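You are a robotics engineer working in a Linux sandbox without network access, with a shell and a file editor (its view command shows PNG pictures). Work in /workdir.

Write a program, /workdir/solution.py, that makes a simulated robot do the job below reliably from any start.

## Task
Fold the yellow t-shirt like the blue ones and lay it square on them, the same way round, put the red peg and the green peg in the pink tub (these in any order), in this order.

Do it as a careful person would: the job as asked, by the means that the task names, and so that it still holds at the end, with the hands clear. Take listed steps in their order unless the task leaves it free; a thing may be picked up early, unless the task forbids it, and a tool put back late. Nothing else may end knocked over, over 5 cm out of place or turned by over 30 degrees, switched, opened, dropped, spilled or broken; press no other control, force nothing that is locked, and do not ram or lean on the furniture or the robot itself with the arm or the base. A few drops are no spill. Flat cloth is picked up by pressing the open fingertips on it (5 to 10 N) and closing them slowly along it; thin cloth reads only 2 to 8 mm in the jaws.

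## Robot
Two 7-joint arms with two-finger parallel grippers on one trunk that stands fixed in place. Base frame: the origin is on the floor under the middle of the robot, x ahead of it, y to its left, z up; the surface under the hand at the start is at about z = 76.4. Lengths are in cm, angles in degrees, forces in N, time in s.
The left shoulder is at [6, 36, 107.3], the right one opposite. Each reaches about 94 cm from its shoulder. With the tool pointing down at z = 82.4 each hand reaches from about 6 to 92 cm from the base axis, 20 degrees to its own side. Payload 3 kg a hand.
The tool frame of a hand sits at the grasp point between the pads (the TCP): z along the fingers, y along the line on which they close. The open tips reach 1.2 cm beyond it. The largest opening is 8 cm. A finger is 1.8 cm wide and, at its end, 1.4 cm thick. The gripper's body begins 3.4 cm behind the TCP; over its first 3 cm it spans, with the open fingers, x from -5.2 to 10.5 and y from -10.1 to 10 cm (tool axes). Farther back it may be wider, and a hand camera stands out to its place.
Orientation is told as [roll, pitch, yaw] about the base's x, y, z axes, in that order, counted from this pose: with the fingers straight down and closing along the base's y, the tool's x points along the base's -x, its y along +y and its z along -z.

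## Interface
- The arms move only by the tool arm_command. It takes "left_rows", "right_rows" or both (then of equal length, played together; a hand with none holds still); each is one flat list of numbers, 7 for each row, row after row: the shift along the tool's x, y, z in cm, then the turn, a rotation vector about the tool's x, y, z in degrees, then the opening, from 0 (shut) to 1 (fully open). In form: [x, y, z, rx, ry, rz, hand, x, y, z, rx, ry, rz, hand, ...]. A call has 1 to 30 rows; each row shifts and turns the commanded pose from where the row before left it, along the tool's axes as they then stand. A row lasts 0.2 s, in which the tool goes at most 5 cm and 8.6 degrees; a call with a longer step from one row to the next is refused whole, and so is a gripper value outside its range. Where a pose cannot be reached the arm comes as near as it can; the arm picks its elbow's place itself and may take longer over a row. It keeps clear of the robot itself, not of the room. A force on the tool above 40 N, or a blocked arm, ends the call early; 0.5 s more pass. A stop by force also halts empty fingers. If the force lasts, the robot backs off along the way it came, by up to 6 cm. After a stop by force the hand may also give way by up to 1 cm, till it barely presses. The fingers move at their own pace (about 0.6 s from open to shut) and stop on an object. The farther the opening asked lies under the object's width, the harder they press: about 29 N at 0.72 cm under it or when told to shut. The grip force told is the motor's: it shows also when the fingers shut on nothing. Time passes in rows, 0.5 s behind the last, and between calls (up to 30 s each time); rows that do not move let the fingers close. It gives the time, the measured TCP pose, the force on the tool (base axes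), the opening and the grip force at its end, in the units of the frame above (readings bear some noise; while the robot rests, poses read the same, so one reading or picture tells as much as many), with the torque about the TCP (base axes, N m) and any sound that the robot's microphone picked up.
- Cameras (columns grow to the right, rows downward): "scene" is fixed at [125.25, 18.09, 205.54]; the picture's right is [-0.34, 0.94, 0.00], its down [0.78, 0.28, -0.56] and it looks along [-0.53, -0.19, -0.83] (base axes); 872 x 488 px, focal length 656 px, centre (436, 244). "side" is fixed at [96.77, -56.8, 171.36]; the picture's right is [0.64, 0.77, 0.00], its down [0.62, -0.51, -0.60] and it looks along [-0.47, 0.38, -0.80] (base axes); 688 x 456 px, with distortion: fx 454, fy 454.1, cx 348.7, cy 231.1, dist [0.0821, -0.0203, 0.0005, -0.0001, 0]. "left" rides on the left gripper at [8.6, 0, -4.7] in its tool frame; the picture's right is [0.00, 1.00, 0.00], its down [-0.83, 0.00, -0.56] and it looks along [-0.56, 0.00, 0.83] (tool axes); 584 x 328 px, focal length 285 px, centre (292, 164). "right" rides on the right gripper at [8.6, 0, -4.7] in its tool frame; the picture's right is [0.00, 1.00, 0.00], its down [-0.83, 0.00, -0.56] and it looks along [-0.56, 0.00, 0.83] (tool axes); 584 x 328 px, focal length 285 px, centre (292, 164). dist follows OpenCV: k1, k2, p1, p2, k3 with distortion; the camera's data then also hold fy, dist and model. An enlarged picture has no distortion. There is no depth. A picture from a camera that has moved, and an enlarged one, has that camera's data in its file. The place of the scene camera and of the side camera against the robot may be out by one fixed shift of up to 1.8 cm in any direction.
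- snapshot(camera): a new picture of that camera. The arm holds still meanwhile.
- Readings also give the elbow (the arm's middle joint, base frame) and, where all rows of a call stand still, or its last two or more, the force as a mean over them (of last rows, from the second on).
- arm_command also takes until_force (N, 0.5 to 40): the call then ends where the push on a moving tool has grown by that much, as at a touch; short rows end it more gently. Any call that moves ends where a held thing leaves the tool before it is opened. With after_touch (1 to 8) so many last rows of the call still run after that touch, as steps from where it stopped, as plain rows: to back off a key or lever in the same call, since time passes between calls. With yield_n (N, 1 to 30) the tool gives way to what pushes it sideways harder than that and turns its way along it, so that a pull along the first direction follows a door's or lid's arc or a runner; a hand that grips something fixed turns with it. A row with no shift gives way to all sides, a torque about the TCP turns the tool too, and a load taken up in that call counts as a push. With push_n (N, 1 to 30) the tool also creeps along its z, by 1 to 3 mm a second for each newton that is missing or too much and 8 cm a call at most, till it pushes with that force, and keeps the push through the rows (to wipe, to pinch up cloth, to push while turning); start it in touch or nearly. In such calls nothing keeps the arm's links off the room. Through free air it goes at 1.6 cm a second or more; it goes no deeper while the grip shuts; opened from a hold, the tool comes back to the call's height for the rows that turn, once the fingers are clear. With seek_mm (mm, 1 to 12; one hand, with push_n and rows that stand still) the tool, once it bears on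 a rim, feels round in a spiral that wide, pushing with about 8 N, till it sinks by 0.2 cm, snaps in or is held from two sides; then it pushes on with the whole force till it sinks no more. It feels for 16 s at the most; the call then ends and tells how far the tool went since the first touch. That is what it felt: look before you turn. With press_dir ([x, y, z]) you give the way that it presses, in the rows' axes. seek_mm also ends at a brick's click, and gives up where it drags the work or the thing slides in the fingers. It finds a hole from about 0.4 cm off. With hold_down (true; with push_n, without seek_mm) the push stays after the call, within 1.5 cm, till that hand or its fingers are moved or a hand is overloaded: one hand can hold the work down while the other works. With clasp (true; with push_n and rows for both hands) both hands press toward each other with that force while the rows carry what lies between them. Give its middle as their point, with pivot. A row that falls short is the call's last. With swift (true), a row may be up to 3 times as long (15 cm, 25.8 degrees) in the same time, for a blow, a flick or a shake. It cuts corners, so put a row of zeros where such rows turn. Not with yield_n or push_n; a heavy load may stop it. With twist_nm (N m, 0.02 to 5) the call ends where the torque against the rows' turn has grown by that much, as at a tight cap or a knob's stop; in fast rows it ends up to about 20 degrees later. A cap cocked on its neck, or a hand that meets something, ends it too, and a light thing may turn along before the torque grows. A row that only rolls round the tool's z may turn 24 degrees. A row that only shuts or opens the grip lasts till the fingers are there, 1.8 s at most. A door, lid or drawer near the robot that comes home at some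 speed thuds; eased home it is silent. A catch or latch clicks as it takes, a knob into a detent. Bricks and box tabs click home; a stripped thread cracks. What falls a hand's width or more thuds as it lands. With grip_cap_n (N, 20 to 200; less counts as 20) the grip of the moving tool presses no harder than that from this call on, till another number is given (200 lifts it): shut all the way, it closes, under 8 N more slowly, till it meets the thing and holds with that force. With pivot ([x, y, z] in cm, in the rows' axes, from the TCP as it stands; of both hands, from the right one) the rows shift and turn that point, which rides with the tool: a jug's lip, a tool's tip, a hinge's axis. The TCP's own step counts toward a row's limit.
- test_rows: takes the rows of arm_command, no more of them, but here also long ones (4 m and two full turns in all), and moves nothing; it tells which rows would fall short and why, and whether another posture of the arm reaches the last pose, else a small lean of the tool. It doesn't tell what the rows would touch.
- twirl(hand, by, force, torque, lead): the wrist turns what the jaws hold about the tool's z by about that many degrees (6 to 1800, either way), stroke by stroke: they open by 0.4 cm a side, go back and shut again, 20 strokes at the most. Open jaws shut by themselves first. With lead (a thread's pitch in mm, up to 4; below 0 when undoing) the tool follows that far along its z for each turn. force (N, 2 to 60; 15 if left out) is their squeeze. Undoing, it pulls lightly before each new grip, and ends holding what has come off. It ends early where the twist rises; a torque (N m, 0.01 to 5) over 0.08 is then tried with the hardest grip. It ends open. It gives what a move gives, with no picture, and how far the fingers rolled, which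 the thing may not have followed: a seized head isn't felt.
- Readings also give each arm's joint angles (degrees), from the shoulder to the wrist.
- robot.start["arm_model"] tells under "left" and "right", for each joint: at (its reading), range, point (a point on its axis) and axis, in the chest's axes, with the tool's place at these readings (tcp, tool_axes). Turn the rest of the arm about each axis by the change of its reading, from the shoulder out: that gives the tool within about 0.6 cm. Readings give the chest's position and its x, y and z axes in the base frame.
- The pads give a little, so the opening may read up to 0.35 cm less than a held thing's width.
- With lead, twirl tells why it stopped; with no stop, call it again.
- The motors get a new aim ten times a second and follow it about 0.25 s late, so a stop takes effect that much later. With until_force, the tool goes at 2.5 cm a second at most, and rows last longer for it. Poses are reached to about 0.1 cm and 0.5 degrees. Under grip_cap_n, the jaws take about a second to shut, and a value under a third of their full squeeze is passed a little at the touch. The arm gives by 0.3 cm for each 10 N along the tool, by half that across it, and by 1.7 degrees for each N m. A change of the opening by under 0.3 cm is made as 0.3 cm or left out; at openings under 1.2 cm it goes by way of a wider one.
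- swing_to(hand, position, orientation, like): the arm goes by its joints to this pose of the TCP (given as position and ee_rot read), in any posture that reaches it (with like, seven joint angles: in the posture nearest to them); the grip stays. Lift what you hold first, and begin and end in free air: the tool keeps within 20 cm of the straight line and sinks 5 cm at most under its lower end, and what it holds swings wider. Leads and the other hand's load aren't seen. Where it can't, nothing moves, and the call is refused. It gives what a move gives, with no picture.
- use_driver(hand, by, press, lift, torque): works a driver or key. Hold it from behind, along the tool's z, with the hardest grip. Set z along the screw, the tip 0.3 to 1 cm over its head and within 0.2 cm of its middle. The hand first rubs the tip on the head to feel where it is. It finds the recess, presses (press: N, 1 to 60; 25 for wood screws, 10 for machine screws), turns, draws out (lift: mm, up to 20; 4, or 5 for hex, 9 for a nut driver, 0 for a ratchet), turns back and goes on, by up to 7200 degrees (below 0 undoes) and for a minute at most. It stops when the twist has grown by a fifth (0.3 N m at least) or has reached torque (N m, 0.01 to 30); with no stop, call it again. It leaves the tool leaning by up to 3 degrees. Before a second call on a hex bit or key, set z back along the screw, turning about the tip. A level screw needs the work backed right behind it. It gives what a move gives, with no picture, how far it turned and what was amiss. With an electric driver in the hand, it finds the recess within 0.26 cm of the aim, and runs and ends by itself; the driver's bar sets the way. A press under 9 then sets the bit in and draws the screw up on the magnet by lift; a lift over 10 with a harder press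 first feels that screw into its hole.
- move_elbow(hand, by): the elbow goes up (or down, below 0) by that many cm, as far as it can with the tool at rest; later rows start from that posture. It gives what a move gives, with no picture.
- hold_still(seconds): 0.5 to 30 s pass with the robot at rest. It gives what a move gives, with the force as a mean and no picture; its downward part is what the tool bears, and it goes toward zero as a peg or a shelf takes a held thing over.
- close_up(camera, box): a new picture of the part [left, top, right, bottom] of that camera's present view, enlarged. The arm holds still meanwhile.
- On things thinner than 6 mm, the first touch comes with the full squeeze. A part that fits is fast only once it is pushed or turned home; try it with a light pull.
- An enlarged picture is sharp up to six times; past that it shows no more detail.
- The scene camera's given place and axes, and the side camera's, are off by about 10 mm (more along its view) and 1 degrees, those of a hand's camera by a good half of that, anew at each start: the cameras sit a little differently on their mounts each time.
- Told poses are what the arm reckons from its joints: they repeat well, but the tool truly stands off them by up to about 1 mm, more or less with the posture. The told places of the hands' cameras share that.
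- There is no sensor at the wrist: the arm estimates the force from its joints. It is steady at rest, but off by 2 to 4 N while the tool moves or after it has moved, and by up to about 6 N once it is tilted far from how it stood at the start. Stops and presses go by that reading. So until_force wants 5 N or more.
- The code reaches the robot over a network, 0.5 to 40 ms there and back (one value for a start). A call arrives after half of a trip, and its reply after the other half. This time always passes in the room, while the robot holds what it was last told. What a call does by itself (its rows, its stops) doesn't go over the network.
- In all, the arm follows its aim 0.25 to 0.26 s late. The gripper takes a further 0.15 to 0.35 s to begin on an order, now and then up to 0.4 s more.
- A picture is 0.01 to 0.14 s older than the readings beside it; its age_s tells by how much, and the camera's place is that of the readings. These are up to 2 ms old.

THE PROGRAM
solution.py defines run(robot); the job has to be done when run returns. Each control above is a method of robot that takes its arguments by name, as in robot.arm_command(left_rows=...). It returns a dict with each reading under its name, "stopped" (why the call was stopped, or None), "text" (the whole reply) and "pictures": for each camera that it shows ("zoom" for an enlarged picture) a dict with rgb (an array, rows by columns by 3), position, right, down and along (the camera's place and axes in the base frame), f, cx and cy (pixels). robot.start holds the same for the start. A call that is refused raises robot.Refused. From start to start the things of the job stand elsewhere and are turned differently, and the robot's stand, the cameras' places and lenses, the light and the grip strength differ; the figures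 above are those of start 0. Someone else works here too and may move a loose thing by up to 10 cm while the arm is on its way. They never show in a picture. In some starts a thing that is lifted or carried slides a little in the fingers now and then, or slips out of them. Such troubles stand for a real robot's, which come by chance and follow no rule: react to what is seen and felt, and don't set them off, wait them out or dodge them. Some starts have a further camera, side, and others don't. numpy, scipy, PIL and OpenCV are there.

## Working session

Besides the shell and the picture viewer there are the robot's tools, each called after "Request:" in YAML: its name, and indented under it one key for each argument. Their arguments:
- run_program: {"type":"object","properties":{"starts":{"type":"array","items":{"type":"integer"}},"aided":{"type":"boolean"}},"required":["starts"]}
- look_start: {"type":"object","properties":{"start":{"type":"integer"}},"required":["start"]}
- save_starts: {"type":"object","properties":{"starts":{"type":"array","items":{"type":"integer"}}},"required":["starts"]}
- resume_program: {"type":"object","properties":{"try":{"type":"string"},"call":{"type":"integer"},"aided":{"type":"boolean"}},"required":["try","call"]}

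Start 0 reads:
t: 0.0
left_position: [67.75, 13.92, 109.03]
left_ee_rot: [0.0, 0.0, -0.1]
left_force: [0.0, 0.0, 0.0]
left_ft_torque: [0.0, 0.0, 0.0]
left_opening: 8.0
left_finger_force: 0.1
left_joint angles: [13.7, 18.5, 7.0, 90.9, -2.4, 70.7, 21.0]
left_elbow: [23.11, 30.8, 134.69]
right_position: [50.8, -33.92, 109.67]
right_ee_rot: [0.0, 0.1, -0.1]
right_force: [0.0, 0.0, 0.0]
right_ft_torque: [0.0, 0.0, 0.0]
right_opening: 8.0
right_finger_force: 0.0
right_joint angles: [2.0, -18.1, 0.6, 134.3, 0.2, 64.0, 2.6]
right_elbow: [4.0, -35.98, 139.9]
chest position: [-0.02, -0.01, 107.3]
chest axes: [[1.0, -0.0002, 0.0], [0.0002, 1.0, 0.0], [0.0, 0.0, 1.0]]
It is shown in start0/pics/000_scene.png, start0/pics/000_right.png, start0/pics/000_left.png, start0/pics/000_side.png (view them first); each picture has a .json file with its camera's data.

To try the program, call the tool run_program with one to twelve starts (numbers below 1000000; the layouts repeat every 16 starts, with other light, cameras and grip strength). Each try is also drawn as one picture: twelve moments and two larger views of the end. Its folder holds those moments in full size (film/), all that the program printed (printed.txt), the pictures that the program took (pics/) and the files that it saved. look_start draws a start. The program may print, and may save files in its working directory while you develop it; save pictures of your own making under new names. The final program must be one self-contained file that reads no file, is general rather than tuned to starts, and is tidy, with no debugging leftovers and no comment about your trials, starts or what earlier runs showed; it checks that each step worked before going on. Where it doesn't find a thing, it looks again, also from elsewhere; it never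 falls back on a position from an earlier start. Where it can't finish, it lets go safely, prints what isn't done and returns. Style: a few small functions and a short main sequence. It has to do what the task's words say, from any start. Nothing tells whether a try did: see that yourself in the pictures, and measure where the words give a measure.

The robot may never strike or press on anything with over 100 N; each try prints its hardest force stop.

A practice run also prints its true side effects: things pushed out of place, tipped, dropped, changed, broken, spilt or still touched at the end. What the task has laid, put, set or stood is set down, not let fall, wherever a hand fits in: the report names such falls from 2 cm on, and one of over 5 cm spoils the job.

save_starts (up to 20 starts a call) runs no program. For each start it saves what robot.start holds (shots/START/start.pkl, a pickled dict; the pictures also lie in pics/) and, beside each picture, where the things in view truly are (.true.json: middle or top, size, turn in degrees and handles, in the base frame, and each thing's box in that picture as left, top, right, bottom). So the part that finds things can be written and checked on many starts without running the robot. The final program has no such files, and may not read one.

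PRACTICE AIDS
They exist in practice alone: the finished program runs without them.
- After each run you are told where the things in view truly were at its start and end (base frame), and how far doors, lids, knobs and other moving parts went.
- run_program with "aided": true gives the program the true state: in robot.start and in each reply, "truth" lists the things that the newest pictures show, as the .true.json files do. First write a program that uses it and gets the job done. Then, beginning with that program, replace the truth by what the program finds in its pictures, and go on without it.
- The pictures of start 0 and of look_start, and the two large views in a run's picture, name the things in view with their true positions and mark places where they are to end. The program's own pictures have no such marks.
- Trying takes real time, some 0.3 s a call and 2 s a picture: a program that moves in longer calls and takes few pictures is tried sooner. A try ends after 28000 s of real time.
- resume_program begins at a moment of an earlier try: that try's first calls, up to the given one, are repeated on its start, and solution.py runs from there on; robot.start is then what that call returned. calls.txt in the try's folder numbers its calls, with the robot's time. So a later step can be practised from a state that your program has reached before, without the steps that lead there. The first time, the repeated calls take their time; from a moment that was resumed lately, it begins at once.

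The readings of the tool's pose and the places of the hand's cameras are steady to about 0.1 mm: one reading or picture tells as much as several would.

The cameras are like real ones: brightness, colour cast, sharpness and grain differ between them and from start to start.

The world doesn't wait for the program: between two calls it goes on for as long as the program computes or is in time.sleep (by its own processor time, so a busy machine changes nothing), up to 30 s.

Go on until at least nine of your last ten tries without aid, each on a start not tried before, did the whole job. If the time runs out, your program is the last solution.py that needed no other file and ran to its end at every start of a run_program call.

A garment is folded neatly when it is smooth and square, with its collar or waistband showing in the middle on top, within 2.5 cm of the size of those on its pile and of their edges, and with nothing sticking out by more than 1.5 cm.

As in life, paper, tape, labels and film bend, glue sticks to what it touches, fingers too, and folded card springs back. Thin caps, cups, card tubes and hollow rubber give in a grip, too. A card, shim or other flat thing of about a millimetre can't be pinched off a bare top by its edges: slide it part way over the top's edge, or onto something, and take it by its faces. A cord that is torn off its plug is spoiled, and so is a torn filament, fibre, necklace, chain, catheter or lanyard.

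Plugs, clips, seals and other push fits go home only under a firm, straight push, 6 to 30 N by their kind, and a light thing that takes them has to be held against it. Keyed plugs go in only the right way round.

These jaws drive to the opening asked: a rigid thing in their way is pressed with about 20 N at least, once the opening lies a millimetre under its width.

```bash
cd /workdir; ls -laR . | head -100; nproc; free -g; python3 -c "import cv2, numpy, scipy; print(cv2.__version__, numpy.__version__, scipy.__version__)"; pip list 2>/dev/null
```

```text
.:
total 16
drwxr-xr-x  4 agent agent 4096 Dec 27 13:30 .
drwxr-xr-x 22 root  root  4096 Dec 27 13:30 ..
drwxr-xr-x  2 agent agent 4096 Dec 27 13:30 pics
drwxr-xr-x  3 agent agent 4096 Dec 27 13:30 start0

./pics:
total 8
drwxr-xr-x 2 agent agent 4096 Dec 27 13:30 .
drwxr-xr-x 4 agent agent 4096 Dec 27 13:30 ..

./start0:
total 12
drwxr-xr-x 3 agent agent 4096 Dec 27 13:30 .
drwxr-xr-x 4 agent agent 4096 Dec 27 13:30 ..
drwxr-xr-x 2 agent agent 4096 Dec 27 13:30 pics

./start0/pics:
total 1696
drwxr-xr-x 2 agent agent   4096 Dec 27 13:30 .
drwxr-xr-x 3 agent agent   4096 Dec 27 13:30 ..
-rw-r--r-- 1 agent agent    193 Jan  1  1970 000_left.json
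-rw-r--r-- 1 agent agent 266780 Jan  1  1970 000_left.png
-rw-r--r-- 1 agent agent    195 Jan  1  1970 000_right.json
-rw-r--r-- 1 agent agent 295705 Jan  1  1970 000_right.png
-rw-r--r-- 1 agent agent    196 Jan  1  1970 000_scene.json
-rw-r--r-- 1 agent agent 650059 Jan  1  1970 000_scene.png
-rw-r--r-- 1 agent agent    274 Jan  1  1970 000_side.json
-rw-r--r-- 1 agent agent 489931 Jan  1  1970 000_side.png
2
               total        used        free      shared  buff/cache   available
Mem:               3           0           3           0           0           3
Swap:              0           0           0
4.12.0 2.3.5 1.16.1
```

View /workdir/start0/pics/000_scene.png

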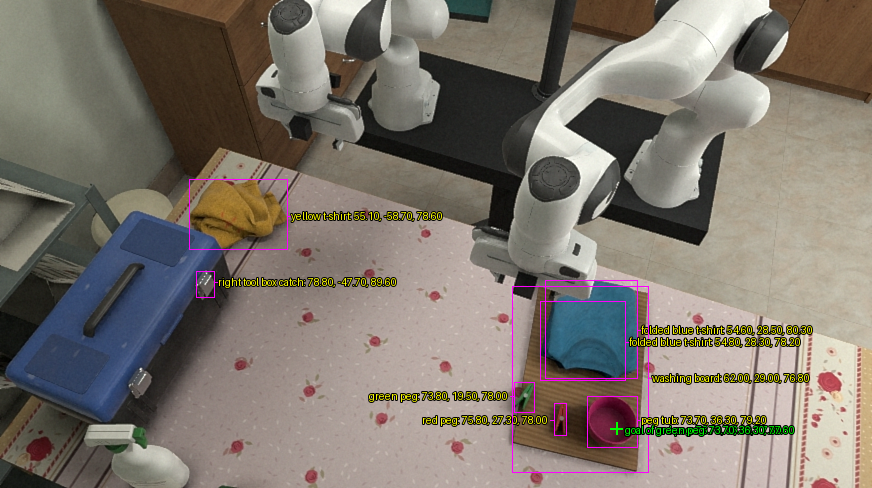

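View /workdir/start0/pics/000_side.png

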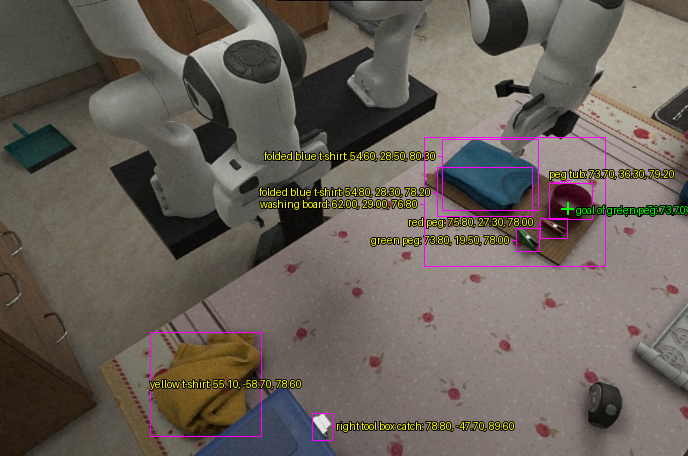

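View /workdir/start0/pics/000_left.png

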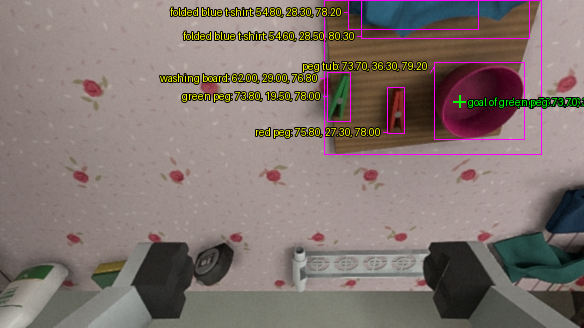

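View /workdir/start0/pics/000_right.png

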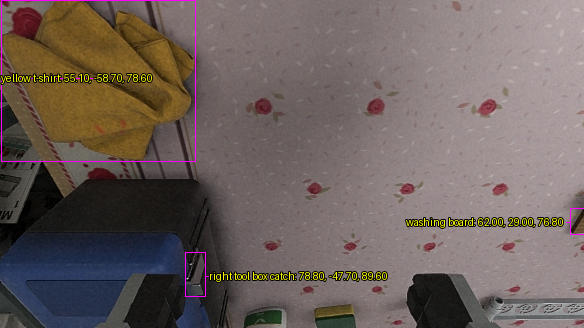

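Request:
save_starts:
  starts: [0,1,2,3,4,5,6,7,8,9,10,11,12,13,14,15]

```text
shots/0: start.pkl, pics/000_scene.true.json, pics/000_right.true.json, pics/000_left.true.json, pics/000_side.true.json
shots/1: start.pkl, pics/000_scene.true.json, pics/000_right.true.json, pics/000_left.true.json, pics/000_side.true.json
shots/2: start.pkl, pics/000_scene.true.json, pics/000_right.true.json, pics/000_left.true.json, pics/000_side.true.json
shots/3: start.pkl, pics/000_scene.true.json, pics/000_right.true.json, pics/000_left.true.json, pics/000_side.true.json
shots/4: start.pkl, pics/000_scene.true.json, pics/000_right.true.json, pics/000_left.true.json, pics/000_side.true.json
shots/5: start.pkl, pics/000_scene.true.json, pics/000_right.true.json, pics/000_left.true.json, pics/000_side.true.json
shots/6: start.pkl, pics/000_scene.true.json, pics/000_right.true.json, pics/000_left.true.json, pics/000_side.true.json
shots/7: start.pkl, pics/000_scene.true.json, pics/000_right.true.json, pics/000_left.true.json, pics/000_side.true.json
shots/8: start.pkl, pics/000_scene.true.json, pics/000_right.true.json, pics/000_left.true.json, pics/000_side.true.json
shots/9: start.pkl, pics/000_scene.true.json, pics/000_right.true.json, pics/000_left.true.json, pics/000_side.true.json
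shots/10: start.pkl, pics/000_scene.true.json, pics/000_right.true.json, pics/000_left.true.json, pics/000_side.true.json
shots/11: start.pkl, pics/000_scene.true.json, pics/000_right.true.json, pics/000_left.true.json, pics/000_side.true.json
shots/12: start.pkl, pics/000_scene.true.json, pics/000_right.true.json, pics/000_left.true.json, pics/000_side.true.json
shots/13: start.pkl, pics/000_scene.true.json, pics/000_right.true.json, pics/000_left.true.json, pics/000_side.true.json
shots/14: start.pkl, pics/000_scene.true.json, pics/000_right.true.json, pics/000_left.true.json, pics/000_side.true.json
shots/15: start.pkl, pics/000_scene.true.json, pics/000_right.true.json, pics/000_left.true.json, pics/000_side.true.json
```

```bash
cd /workdir; cat start0/pics/*.json; ls -R . | head -60; python3 --version; python3 -c "
import pkgutil
print([m.name for m in pkgutil.iter_modules() if not m.name.startswith('_')])"; which gcc g++ cc clang
```

```text
{"position": [59.16, 13.95, 113.74], "right": [0.0026, 1.0, 0.0012], "down": [0.8269, -0.0029, 0.5622], "along": [0.5622, -0.0004, -0.827], "f": 285.4, "cx": 292.0, "cy": 164.0, "age_s": 0.024}{"position": [42.22, -33.92, 114.38], "right": [0.0022, 1.0, 0.0006], "down": [0.8283, -0.0021, 0.5601], "along": [0.5601, -0.0008, -0.8283], "f": 285.4, "cx": 292.0, "cy": 164.0, "age_s": 0.031}{"position": [125.25, 18.09, 205.54], "right": [-0.3434, 0.9392, 0.0], "down": [0.778, 0.2845, -0.5602], "along": [-0.5261, -0.1923, -0.8284], "f": 656.0, "cx": 436.0, "cy": 244.0, "age_s": 0.032}{"position": [96.77, -56.8, 171.36], "right": [0.6364, 0.7714, 0.0], "down": [0.6153, -0.5076, -0.6031], "along": [-0.4652, 0.3838, -0.7976], "f": 454.0, "cx": 348.7, "cy": 231.1, "fy": 454.1, "dist": [0.0821, -0.0203, 0.0005, -0.0001, 0], "model": "radial",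 "age_s": 0.035}.:
pics
shots
start0

./pics:

./shots:
0
1
10
11
12
13
14
15
2
3
4
5
6
7
8
9

./shots/0:
pics
start.pkl

./shots/0/pics:
000_left.json
000_left.png
000_left.true.json
000_right.json
000_right.png
000_right.true.json
000_scene.json
000_scene.png
000_scene.true.json
000_side.json
000_side.png
000_side.true.json

./shots/1:
pics
start.pkl

./shots/1/pics:
000_left.json
000_left.png
000_left.true.json
000_right.json
000_right.png
000_right.true.json
000_scene.json
000_scene.png
000_scene.true.json
000_side.json
000_side.png
000_side.true.json
Python 3.13.15
['cv2', 'robot_link', 'abc', 'antigravity', 'argparse', 'ast', 'asyncio', 'base64', 'bdb', 'bisect', 'bz2', 'cProfile', 'calendar', 'cmd', 'code', 'codecs', 'codeop', 'collections', 'colorsys', 'compileall', 'concurrent', 'configparser', 'contextlib', 'contextvars', 'copy', 'copyreg', 'csv', 'ctypes', 'curses', 'dataclasses', 'datetime', 'dbm', 'decimal', 'difflib', 'dis', 'doctest', 'email', 'encodings', 'ensurepip', 'enum', 'filecmp', 'fileinput', 'fnmatch', 'fractions', 'ftplib', 'functools', 'genericpath', 'getopt', 'getpass', 'gettext', 'glob', 'graphlib', 'gzip', 'hashlib', 'heapq', 'hmac', 'html', 'http', 'idlelib', 'imaplib', 'importlib', 'inspect', 'io', 'ipaddress', 'json', 'keyword', 'linecache', 'locale', 'logging', 'lzma', 'mailbox', 'mimetypes', 'modulefinder', 'multiprocessing', 'netrc', 'ntpath', 'nturl2path', 'numbers', 'opcode', 'operator', 'optparse', 'os', 'pathlib', 'pdb', 'pickle', 'pickletools', 'pkgutil', 'platform', 'plistlib', 'poplib', 'posixpath', 'pprint', 'profile', 'pstats', 'pty', 'py_compile', 'pyclbr', 'pydoc', 'pydoc_data', 'queue', 'quopri', 'random', 're', 'reprlib', 'rlcompleter', 'runpy', 'sched', 'secrets', 'selectors', 'shelve', 'shlex', 'shutil', 'signal', 'site',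 'smtplib', 'socket', 'socketserver', 'sqlite3', 'sre_compile', 'sre_constants', 'sre_parse', 'ssl', 'stat', 'statistics', 'string', 'stringprep', 'struct', 'subprocess', 'symtable', 'sysconfig', 'tabnanny', 'tarfile', 'tempfile', 'test', 'textwrap', 'this', 'threading', 'timeit', 'tkinter', 'token', 'tokenize', 'tomllib', 'trace', 'traceback', 'tracemalloc', 'tty', 'turtle', 'turtledemo', 'types', 'typing', 'unittest', 'urllib', 'uuid', 'venv', 'warnings', 'wave', 'weakref', 'webbrowser', 'wsgiref', 'xml', 'xmlrpc', 'zipapp', 'zipfile', 'zipimport', 'zoneinfo', 'array', 'binascii', 'cmath', 'fcntl', 'grp', 'math', 'mmap', 'pyexpat', 'readline', 'resource', 'select', 'syslog', 'termios', 'unicodedata', 'xxlimited', 'xxlimited_35', 'xxsubtype', 'zlib', 'OpenGL', 'PIL', 'absl', 'etils', 'fsspec', 'glfw', 'importlib_resources', 'mujoco', 'numpy', 'scipy', 'typing_extensions', 'zipp']which: no gcc in (/usr/local/sbin:/usr/local/bin:/usr/sbin:/usr/bin:/sbin:/bin)
which: no g++ in (/usr/local/sbin:/usr/local/bin:/usr/sbin:/usr/bin:/sbin:/bin)
which: no cc in (/usr/local/sbin:/usr/local/bin:/usr/sbin:/usr/bin:/sbin:/bin)
which: no clang in (/usr/local/sbin:/usr/local/bin:/usr/sbin:/usr/bin:/sbin:/bin)
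```

```bash
cd /workdir; mkdir -p v; cat shots/0/pics/000_scene.true.json; echo; python3 -c "
import pickle
s=pickle.load(open('shots/0/start.pkl','rb'))
for k,v in s.items():
    if k=='pictures':
        for c,p in v.items(): print(c,{a:(b if a!='rgb' else b.shape) for a,b in p.items()})
    else: print(k,':',v)
"
python3 - <<'E'
import cv2, numpy as np
for g in range(4):
    ims=[cv2.imread(f'shots/{i}/pics/000_scene.png') for i in range(4*g,4*g+4)]
    print([i.shape for i in ims])
    ims=[cv2.resize(i,(872,488)) for i in ims]
    cv2.imwrite(f'v/s{g}.png',np.vstack([np.hstack(ims[:2]),np.hstack(ims[2:])]))
E
```

```text
{"time_s": 0.0, "things": [{"name": "yellow t-shirt", "centre": [55.1, -58.7, 78.6], "corners": [[66.1, -57.0, 77.4], [51.2, -46.4, 76.9], [43.9, -58.9, 77.9], [54.2, -68.1, 78.0]], "top_z": 82.9, "own_corners": [[49.8, -60.3, 76.7], [55.6, -58.1, 76.6], [57.5, -65.2, 76.5], [52.3, -46.7, 76.6]], "lies_open": 0.22, "neck": [60.1, -55.8, 76.6], "box": [189, 179, 287, 249]}, {"name": "red peg", "centre": [75.8, 27.3, 78.0], "size": [6.0, 1.9, 1.6], "yaw": 8.0, "tilt": 0, "foot_top_z": [77.2, 78.8], "box": [554, 403, 566, 435]}, {"name": "pink tub", "top": [73.7, 36.3, 77.6], "size": [7.2, 7.2], "yaw": -69.0}, {"name": "green peg", "centre": [73.8, 19.5, 78.0], "size": [6.0, 1.9, 1.6], "yaw": -11.0, "tilt": 0, "foot_top_z": [77.2, 78.8], "box": [514, 382, 534, 412]}, {"name": "folded blue t-shirt", "centre": [54.6, 28.5, 80.3], "size": [18.9, 22.9, 2.1], "yaw": -81.0, "tilt": 0, "foot_top_z": [79.3, 81.4], "box": [545, 280, 637, 378]}, {"name": "washing board", "centre": [62.0, 29.0, 76.8], "size": [24.0, 40.0, 0.8], "yaw": -82.0, "tilt": 0, "foot_top_z": [76.4, 77.2], "box": [512, 286, 648, 472]}, {"name": "folded blue t-shirt", "centre": [54.8, 28.3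, 78.2], "size": [18.9, 22.9, 2.1], "yaw": -84.0, "tilt": 0, "foot_top_z": [77.0, 79.4], "box": [540, 301, 625, 380]}, {"name": "right tool box catch", "centre": [78.8, -47.7, 89.6], "handles": [[78.8, -47.0, 91.3]], "moves": "turns", "axis": [-1.0, 0.0, 0.0], "pivot": [78.8, -48.3, 86.6], "now": 0.0, "shut_open": [0.0, 100.0], "box": [196, 271, 214, 297]}, {"name": "peg tub", "centre": [73.7, 36.3, 79.2], "size": [9.4, 9.2, 4.1], "yaw": -69.0, "tilt": 0, "foot_top_z": [77.2, 81.3], "box": [587, 396, 637, 447]}]}
stopped : None
text : t: 0.0
left_position: [67.75, 13.92, 109.03]
left_ee_rot: [0.0, 0.0, -0.1]
left_force: [0.0, 0.0, 0.0]
left_ft_torque: [0.0, 0.0, 0.0]
left_opening: 8.0
left_finger_force: 0.1
left_joint angles: [13.7, 18.5, 7.0, 90.9, -2.4, 70.7, 21.0]
left_elbow: [23.11, 30.8, 134.69]
right_position: [50.8, -33.92, 109.67]
right_ee_rot: [0.0, 0.1, -0.1]
right_force: [0.0, 0.0, 0.0]
right_ft_torque: [0.0, 0.0, 0.0]
right_opening: 8.0
right_finger_force: 0.0
right_joint angles: [2.0, -18.1, 0.6, 134.3, 0.2, 64.0, 2.6]
right_elbow: [4.0, -35.98, 139.9]
chest position: [-0.02, -0.01, 107.3]
chest axes: [[1.0, -0.0002, 0.0], [0.0002, 1.0, 0.0], [0.0, 0.0, 1.0]]
t : 0.0
left_position : [67.75, 13.92, 109.03]
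left_ee_rot : [0.0, 0.0, -0.1]
left_force : [0.0, 0.0, 0.0]
left_ft_torque : [0.0, 0.0, 0.0]
left_opening : 8.0
left_finger_force : 0.1
left_joint angles : [13.7, 18.5, 7.0, 90.9, -2.4, 70.7, 21.0]
left_elbow : [23.11, 30.8, 134.69]
right_position : [50.8, -33.92, 109.67]
right_ee_rot : [0.0, 0.1, -0.1]
right_force : [0.0, 0.0, 0.0]
right_ft_torque : [0.0, 0.0, 0.0]
right_opening : 8.0
right_finger_force : 0.0
right_joint angles : [2.0, -18.1, 0.6, 134.3, 0.2, 64.0, 2.6]
right_elbow : [4.0, -35.98, 139.9]
chest position : [-0.02, -0.01, 107.3]
chest axes : [[1.0, -0.0002, 0.0], [0.0002, 1.0, 0.0], [0.0, 0.0, 1.0]]
scene {'position': array([125.25,  18.09, 205.54]), 'right': array([-0.3434,  0.9392,  0.    ]), 'down': array([ 0.778 ,  0.2845, -0.5602]), 'along': array([-0.5261, -0.1923, -0.8284]), 'f': 656.0, 'cx': 436.0, 'cy': 244.0, 'age_s': 0.032, 'rgb': (488, 872, 3)}
right {'position': array([ 42.22, -33.92, 114.38]), 'right': array([2.2e-03, 1.0e+00, 6.0e-04]), 'down': array([ 0.8283, -0.0021,  0.5601]), 'along': array([ 5.601e-01, -8.000e-04, -8.283e-01]), 'f': 285.4, 'cx': 292.0, 'cy': 164.0, 'age_s': 0.031, 'rgb': (328, 584, 3)}
left {'position': array([ 59.16,  13.95, 113.74]), 'right': array([0.0026, 1.    , 0.0012]), 'down': array([ 0.8269, -0.0029,  0.5622]), 'along': array([ 5.622e-01, -4.000e-04, -8.270e-01]), 'f': 285.4, 'cx': 292.0, 'cy': 164.0, 'age_s': 0.024, 'rgb': (328, 584, 3)}
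side {'position': array([ 96.77, -56.8 , 171.36]), 'right': array([0.6364, 0.7714, 0.    ]), 'down': array([ 0.6153, -0.5076, -0.6031]), 'along': array([-0.4652,  0.3838, -0.7976]), 'f': 454.0, 'cx': 348.7, 'cy': 231.1, 'fy': 454.1, 'dist': array([ 0.0821, -0.0203,  0.0005, -0.0001,  0.    ]), 'model': 'radial', 'age_s': 0.035, 'rgb': (456, 688, 3)}
arm_model : {'left': {'at': [13.66, 18.54, 7.02, 90.91, -2.35, 70.71, 21.03], 'range': [[-164.0, 164.0], [-99.0, 99.0], [-164.0, 164.0], [6.0, 174.0], [-164.0, 164.0], [-33.0, 179.0], [-209.0, 119.0]], 'point': [[6.0, 36.0, 0.0], [6.0, 36.0, 0.0], [15.76, 33.63, 29.96], [23.07, 30.82, 27.36], [59.54, 17.11, 22.44], [59.54, 17.11, 22.44], [67.75, 13.94, 11.74]], 'axis': [[0.0, 0.0, -1.0], [0.2361, 0.9717, 0.0], [-0.3089, 0.0751, -0.9481], [0.347, 0.9371, -0.0389], [-0.8805, 0.3397, 0.3306], [0.3599, 0.933, -0.0002], [0.0002, 0.0001, 1.0]], 'slides': [False, False, False, False, False, False, False], 'tcp': [67.75, 13.94, 1.74], 'tool_axes': [[-1.0, 0.0012, 0.0002], [0.0012, 1.0, -0.0001], [-0.0002, -0.0001, -1.0]]}, 'right': {'at': [2.05, -18.13, 0.58, 134.26, 0.16, 64.01, 2.58], 'range': [[-164.0, 164.0], [-99.0, 99.0], [-164.0, 164.0], [6.0, 174.0], [-164.0, 164.0], [-33.0, 179.0], [-209.0, 119.0]], 'point': [[6.0, -36.0, 0.0], [6.0, -36.0, 0.0], [-3.82, -36.35, 30.03], [4.01, -35.99, 32.6], [42.08, -34.29, 23.09], [42.08, -34.29, 23.09], [50.84, -33.91, 12.37]], 'axis': [[0.0, 0.0, 1.0], [-0.0357, 0.9994, 0.0], [-0.3109, -0.0111, 0.9504], [-0.0453, 0.999, -0.0031], [0.8969, 0.0393, -0.4404], [-0.0441, 0.999, -0.0006], [-0.0025, -0.0007, -1.0]], 'slides': [False, False, False, False, False, False, False], 'tcp': [50.82, -33.92, 2.37], 'tool_axes': [[-1.0, 0.001, 0.0025], [0.001, 1.0, -0.0007], [-0.0025, -0.0007, -1.0]]}}
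[(488, 872, 3), (488, 872, 3), (488, 872, 3), (488, 872, 3)]
[(488, 872, 3), (488, 872, 3), (488, 872, 3), (488, 872, 3)]
[(488, 872, 3), (488, 872, 3), (488, 872, 3), (488, 872, 3)]
[(488, 872, 3), (488, 872, 3), (488, 872, 3), (488, 872, 3)]
```

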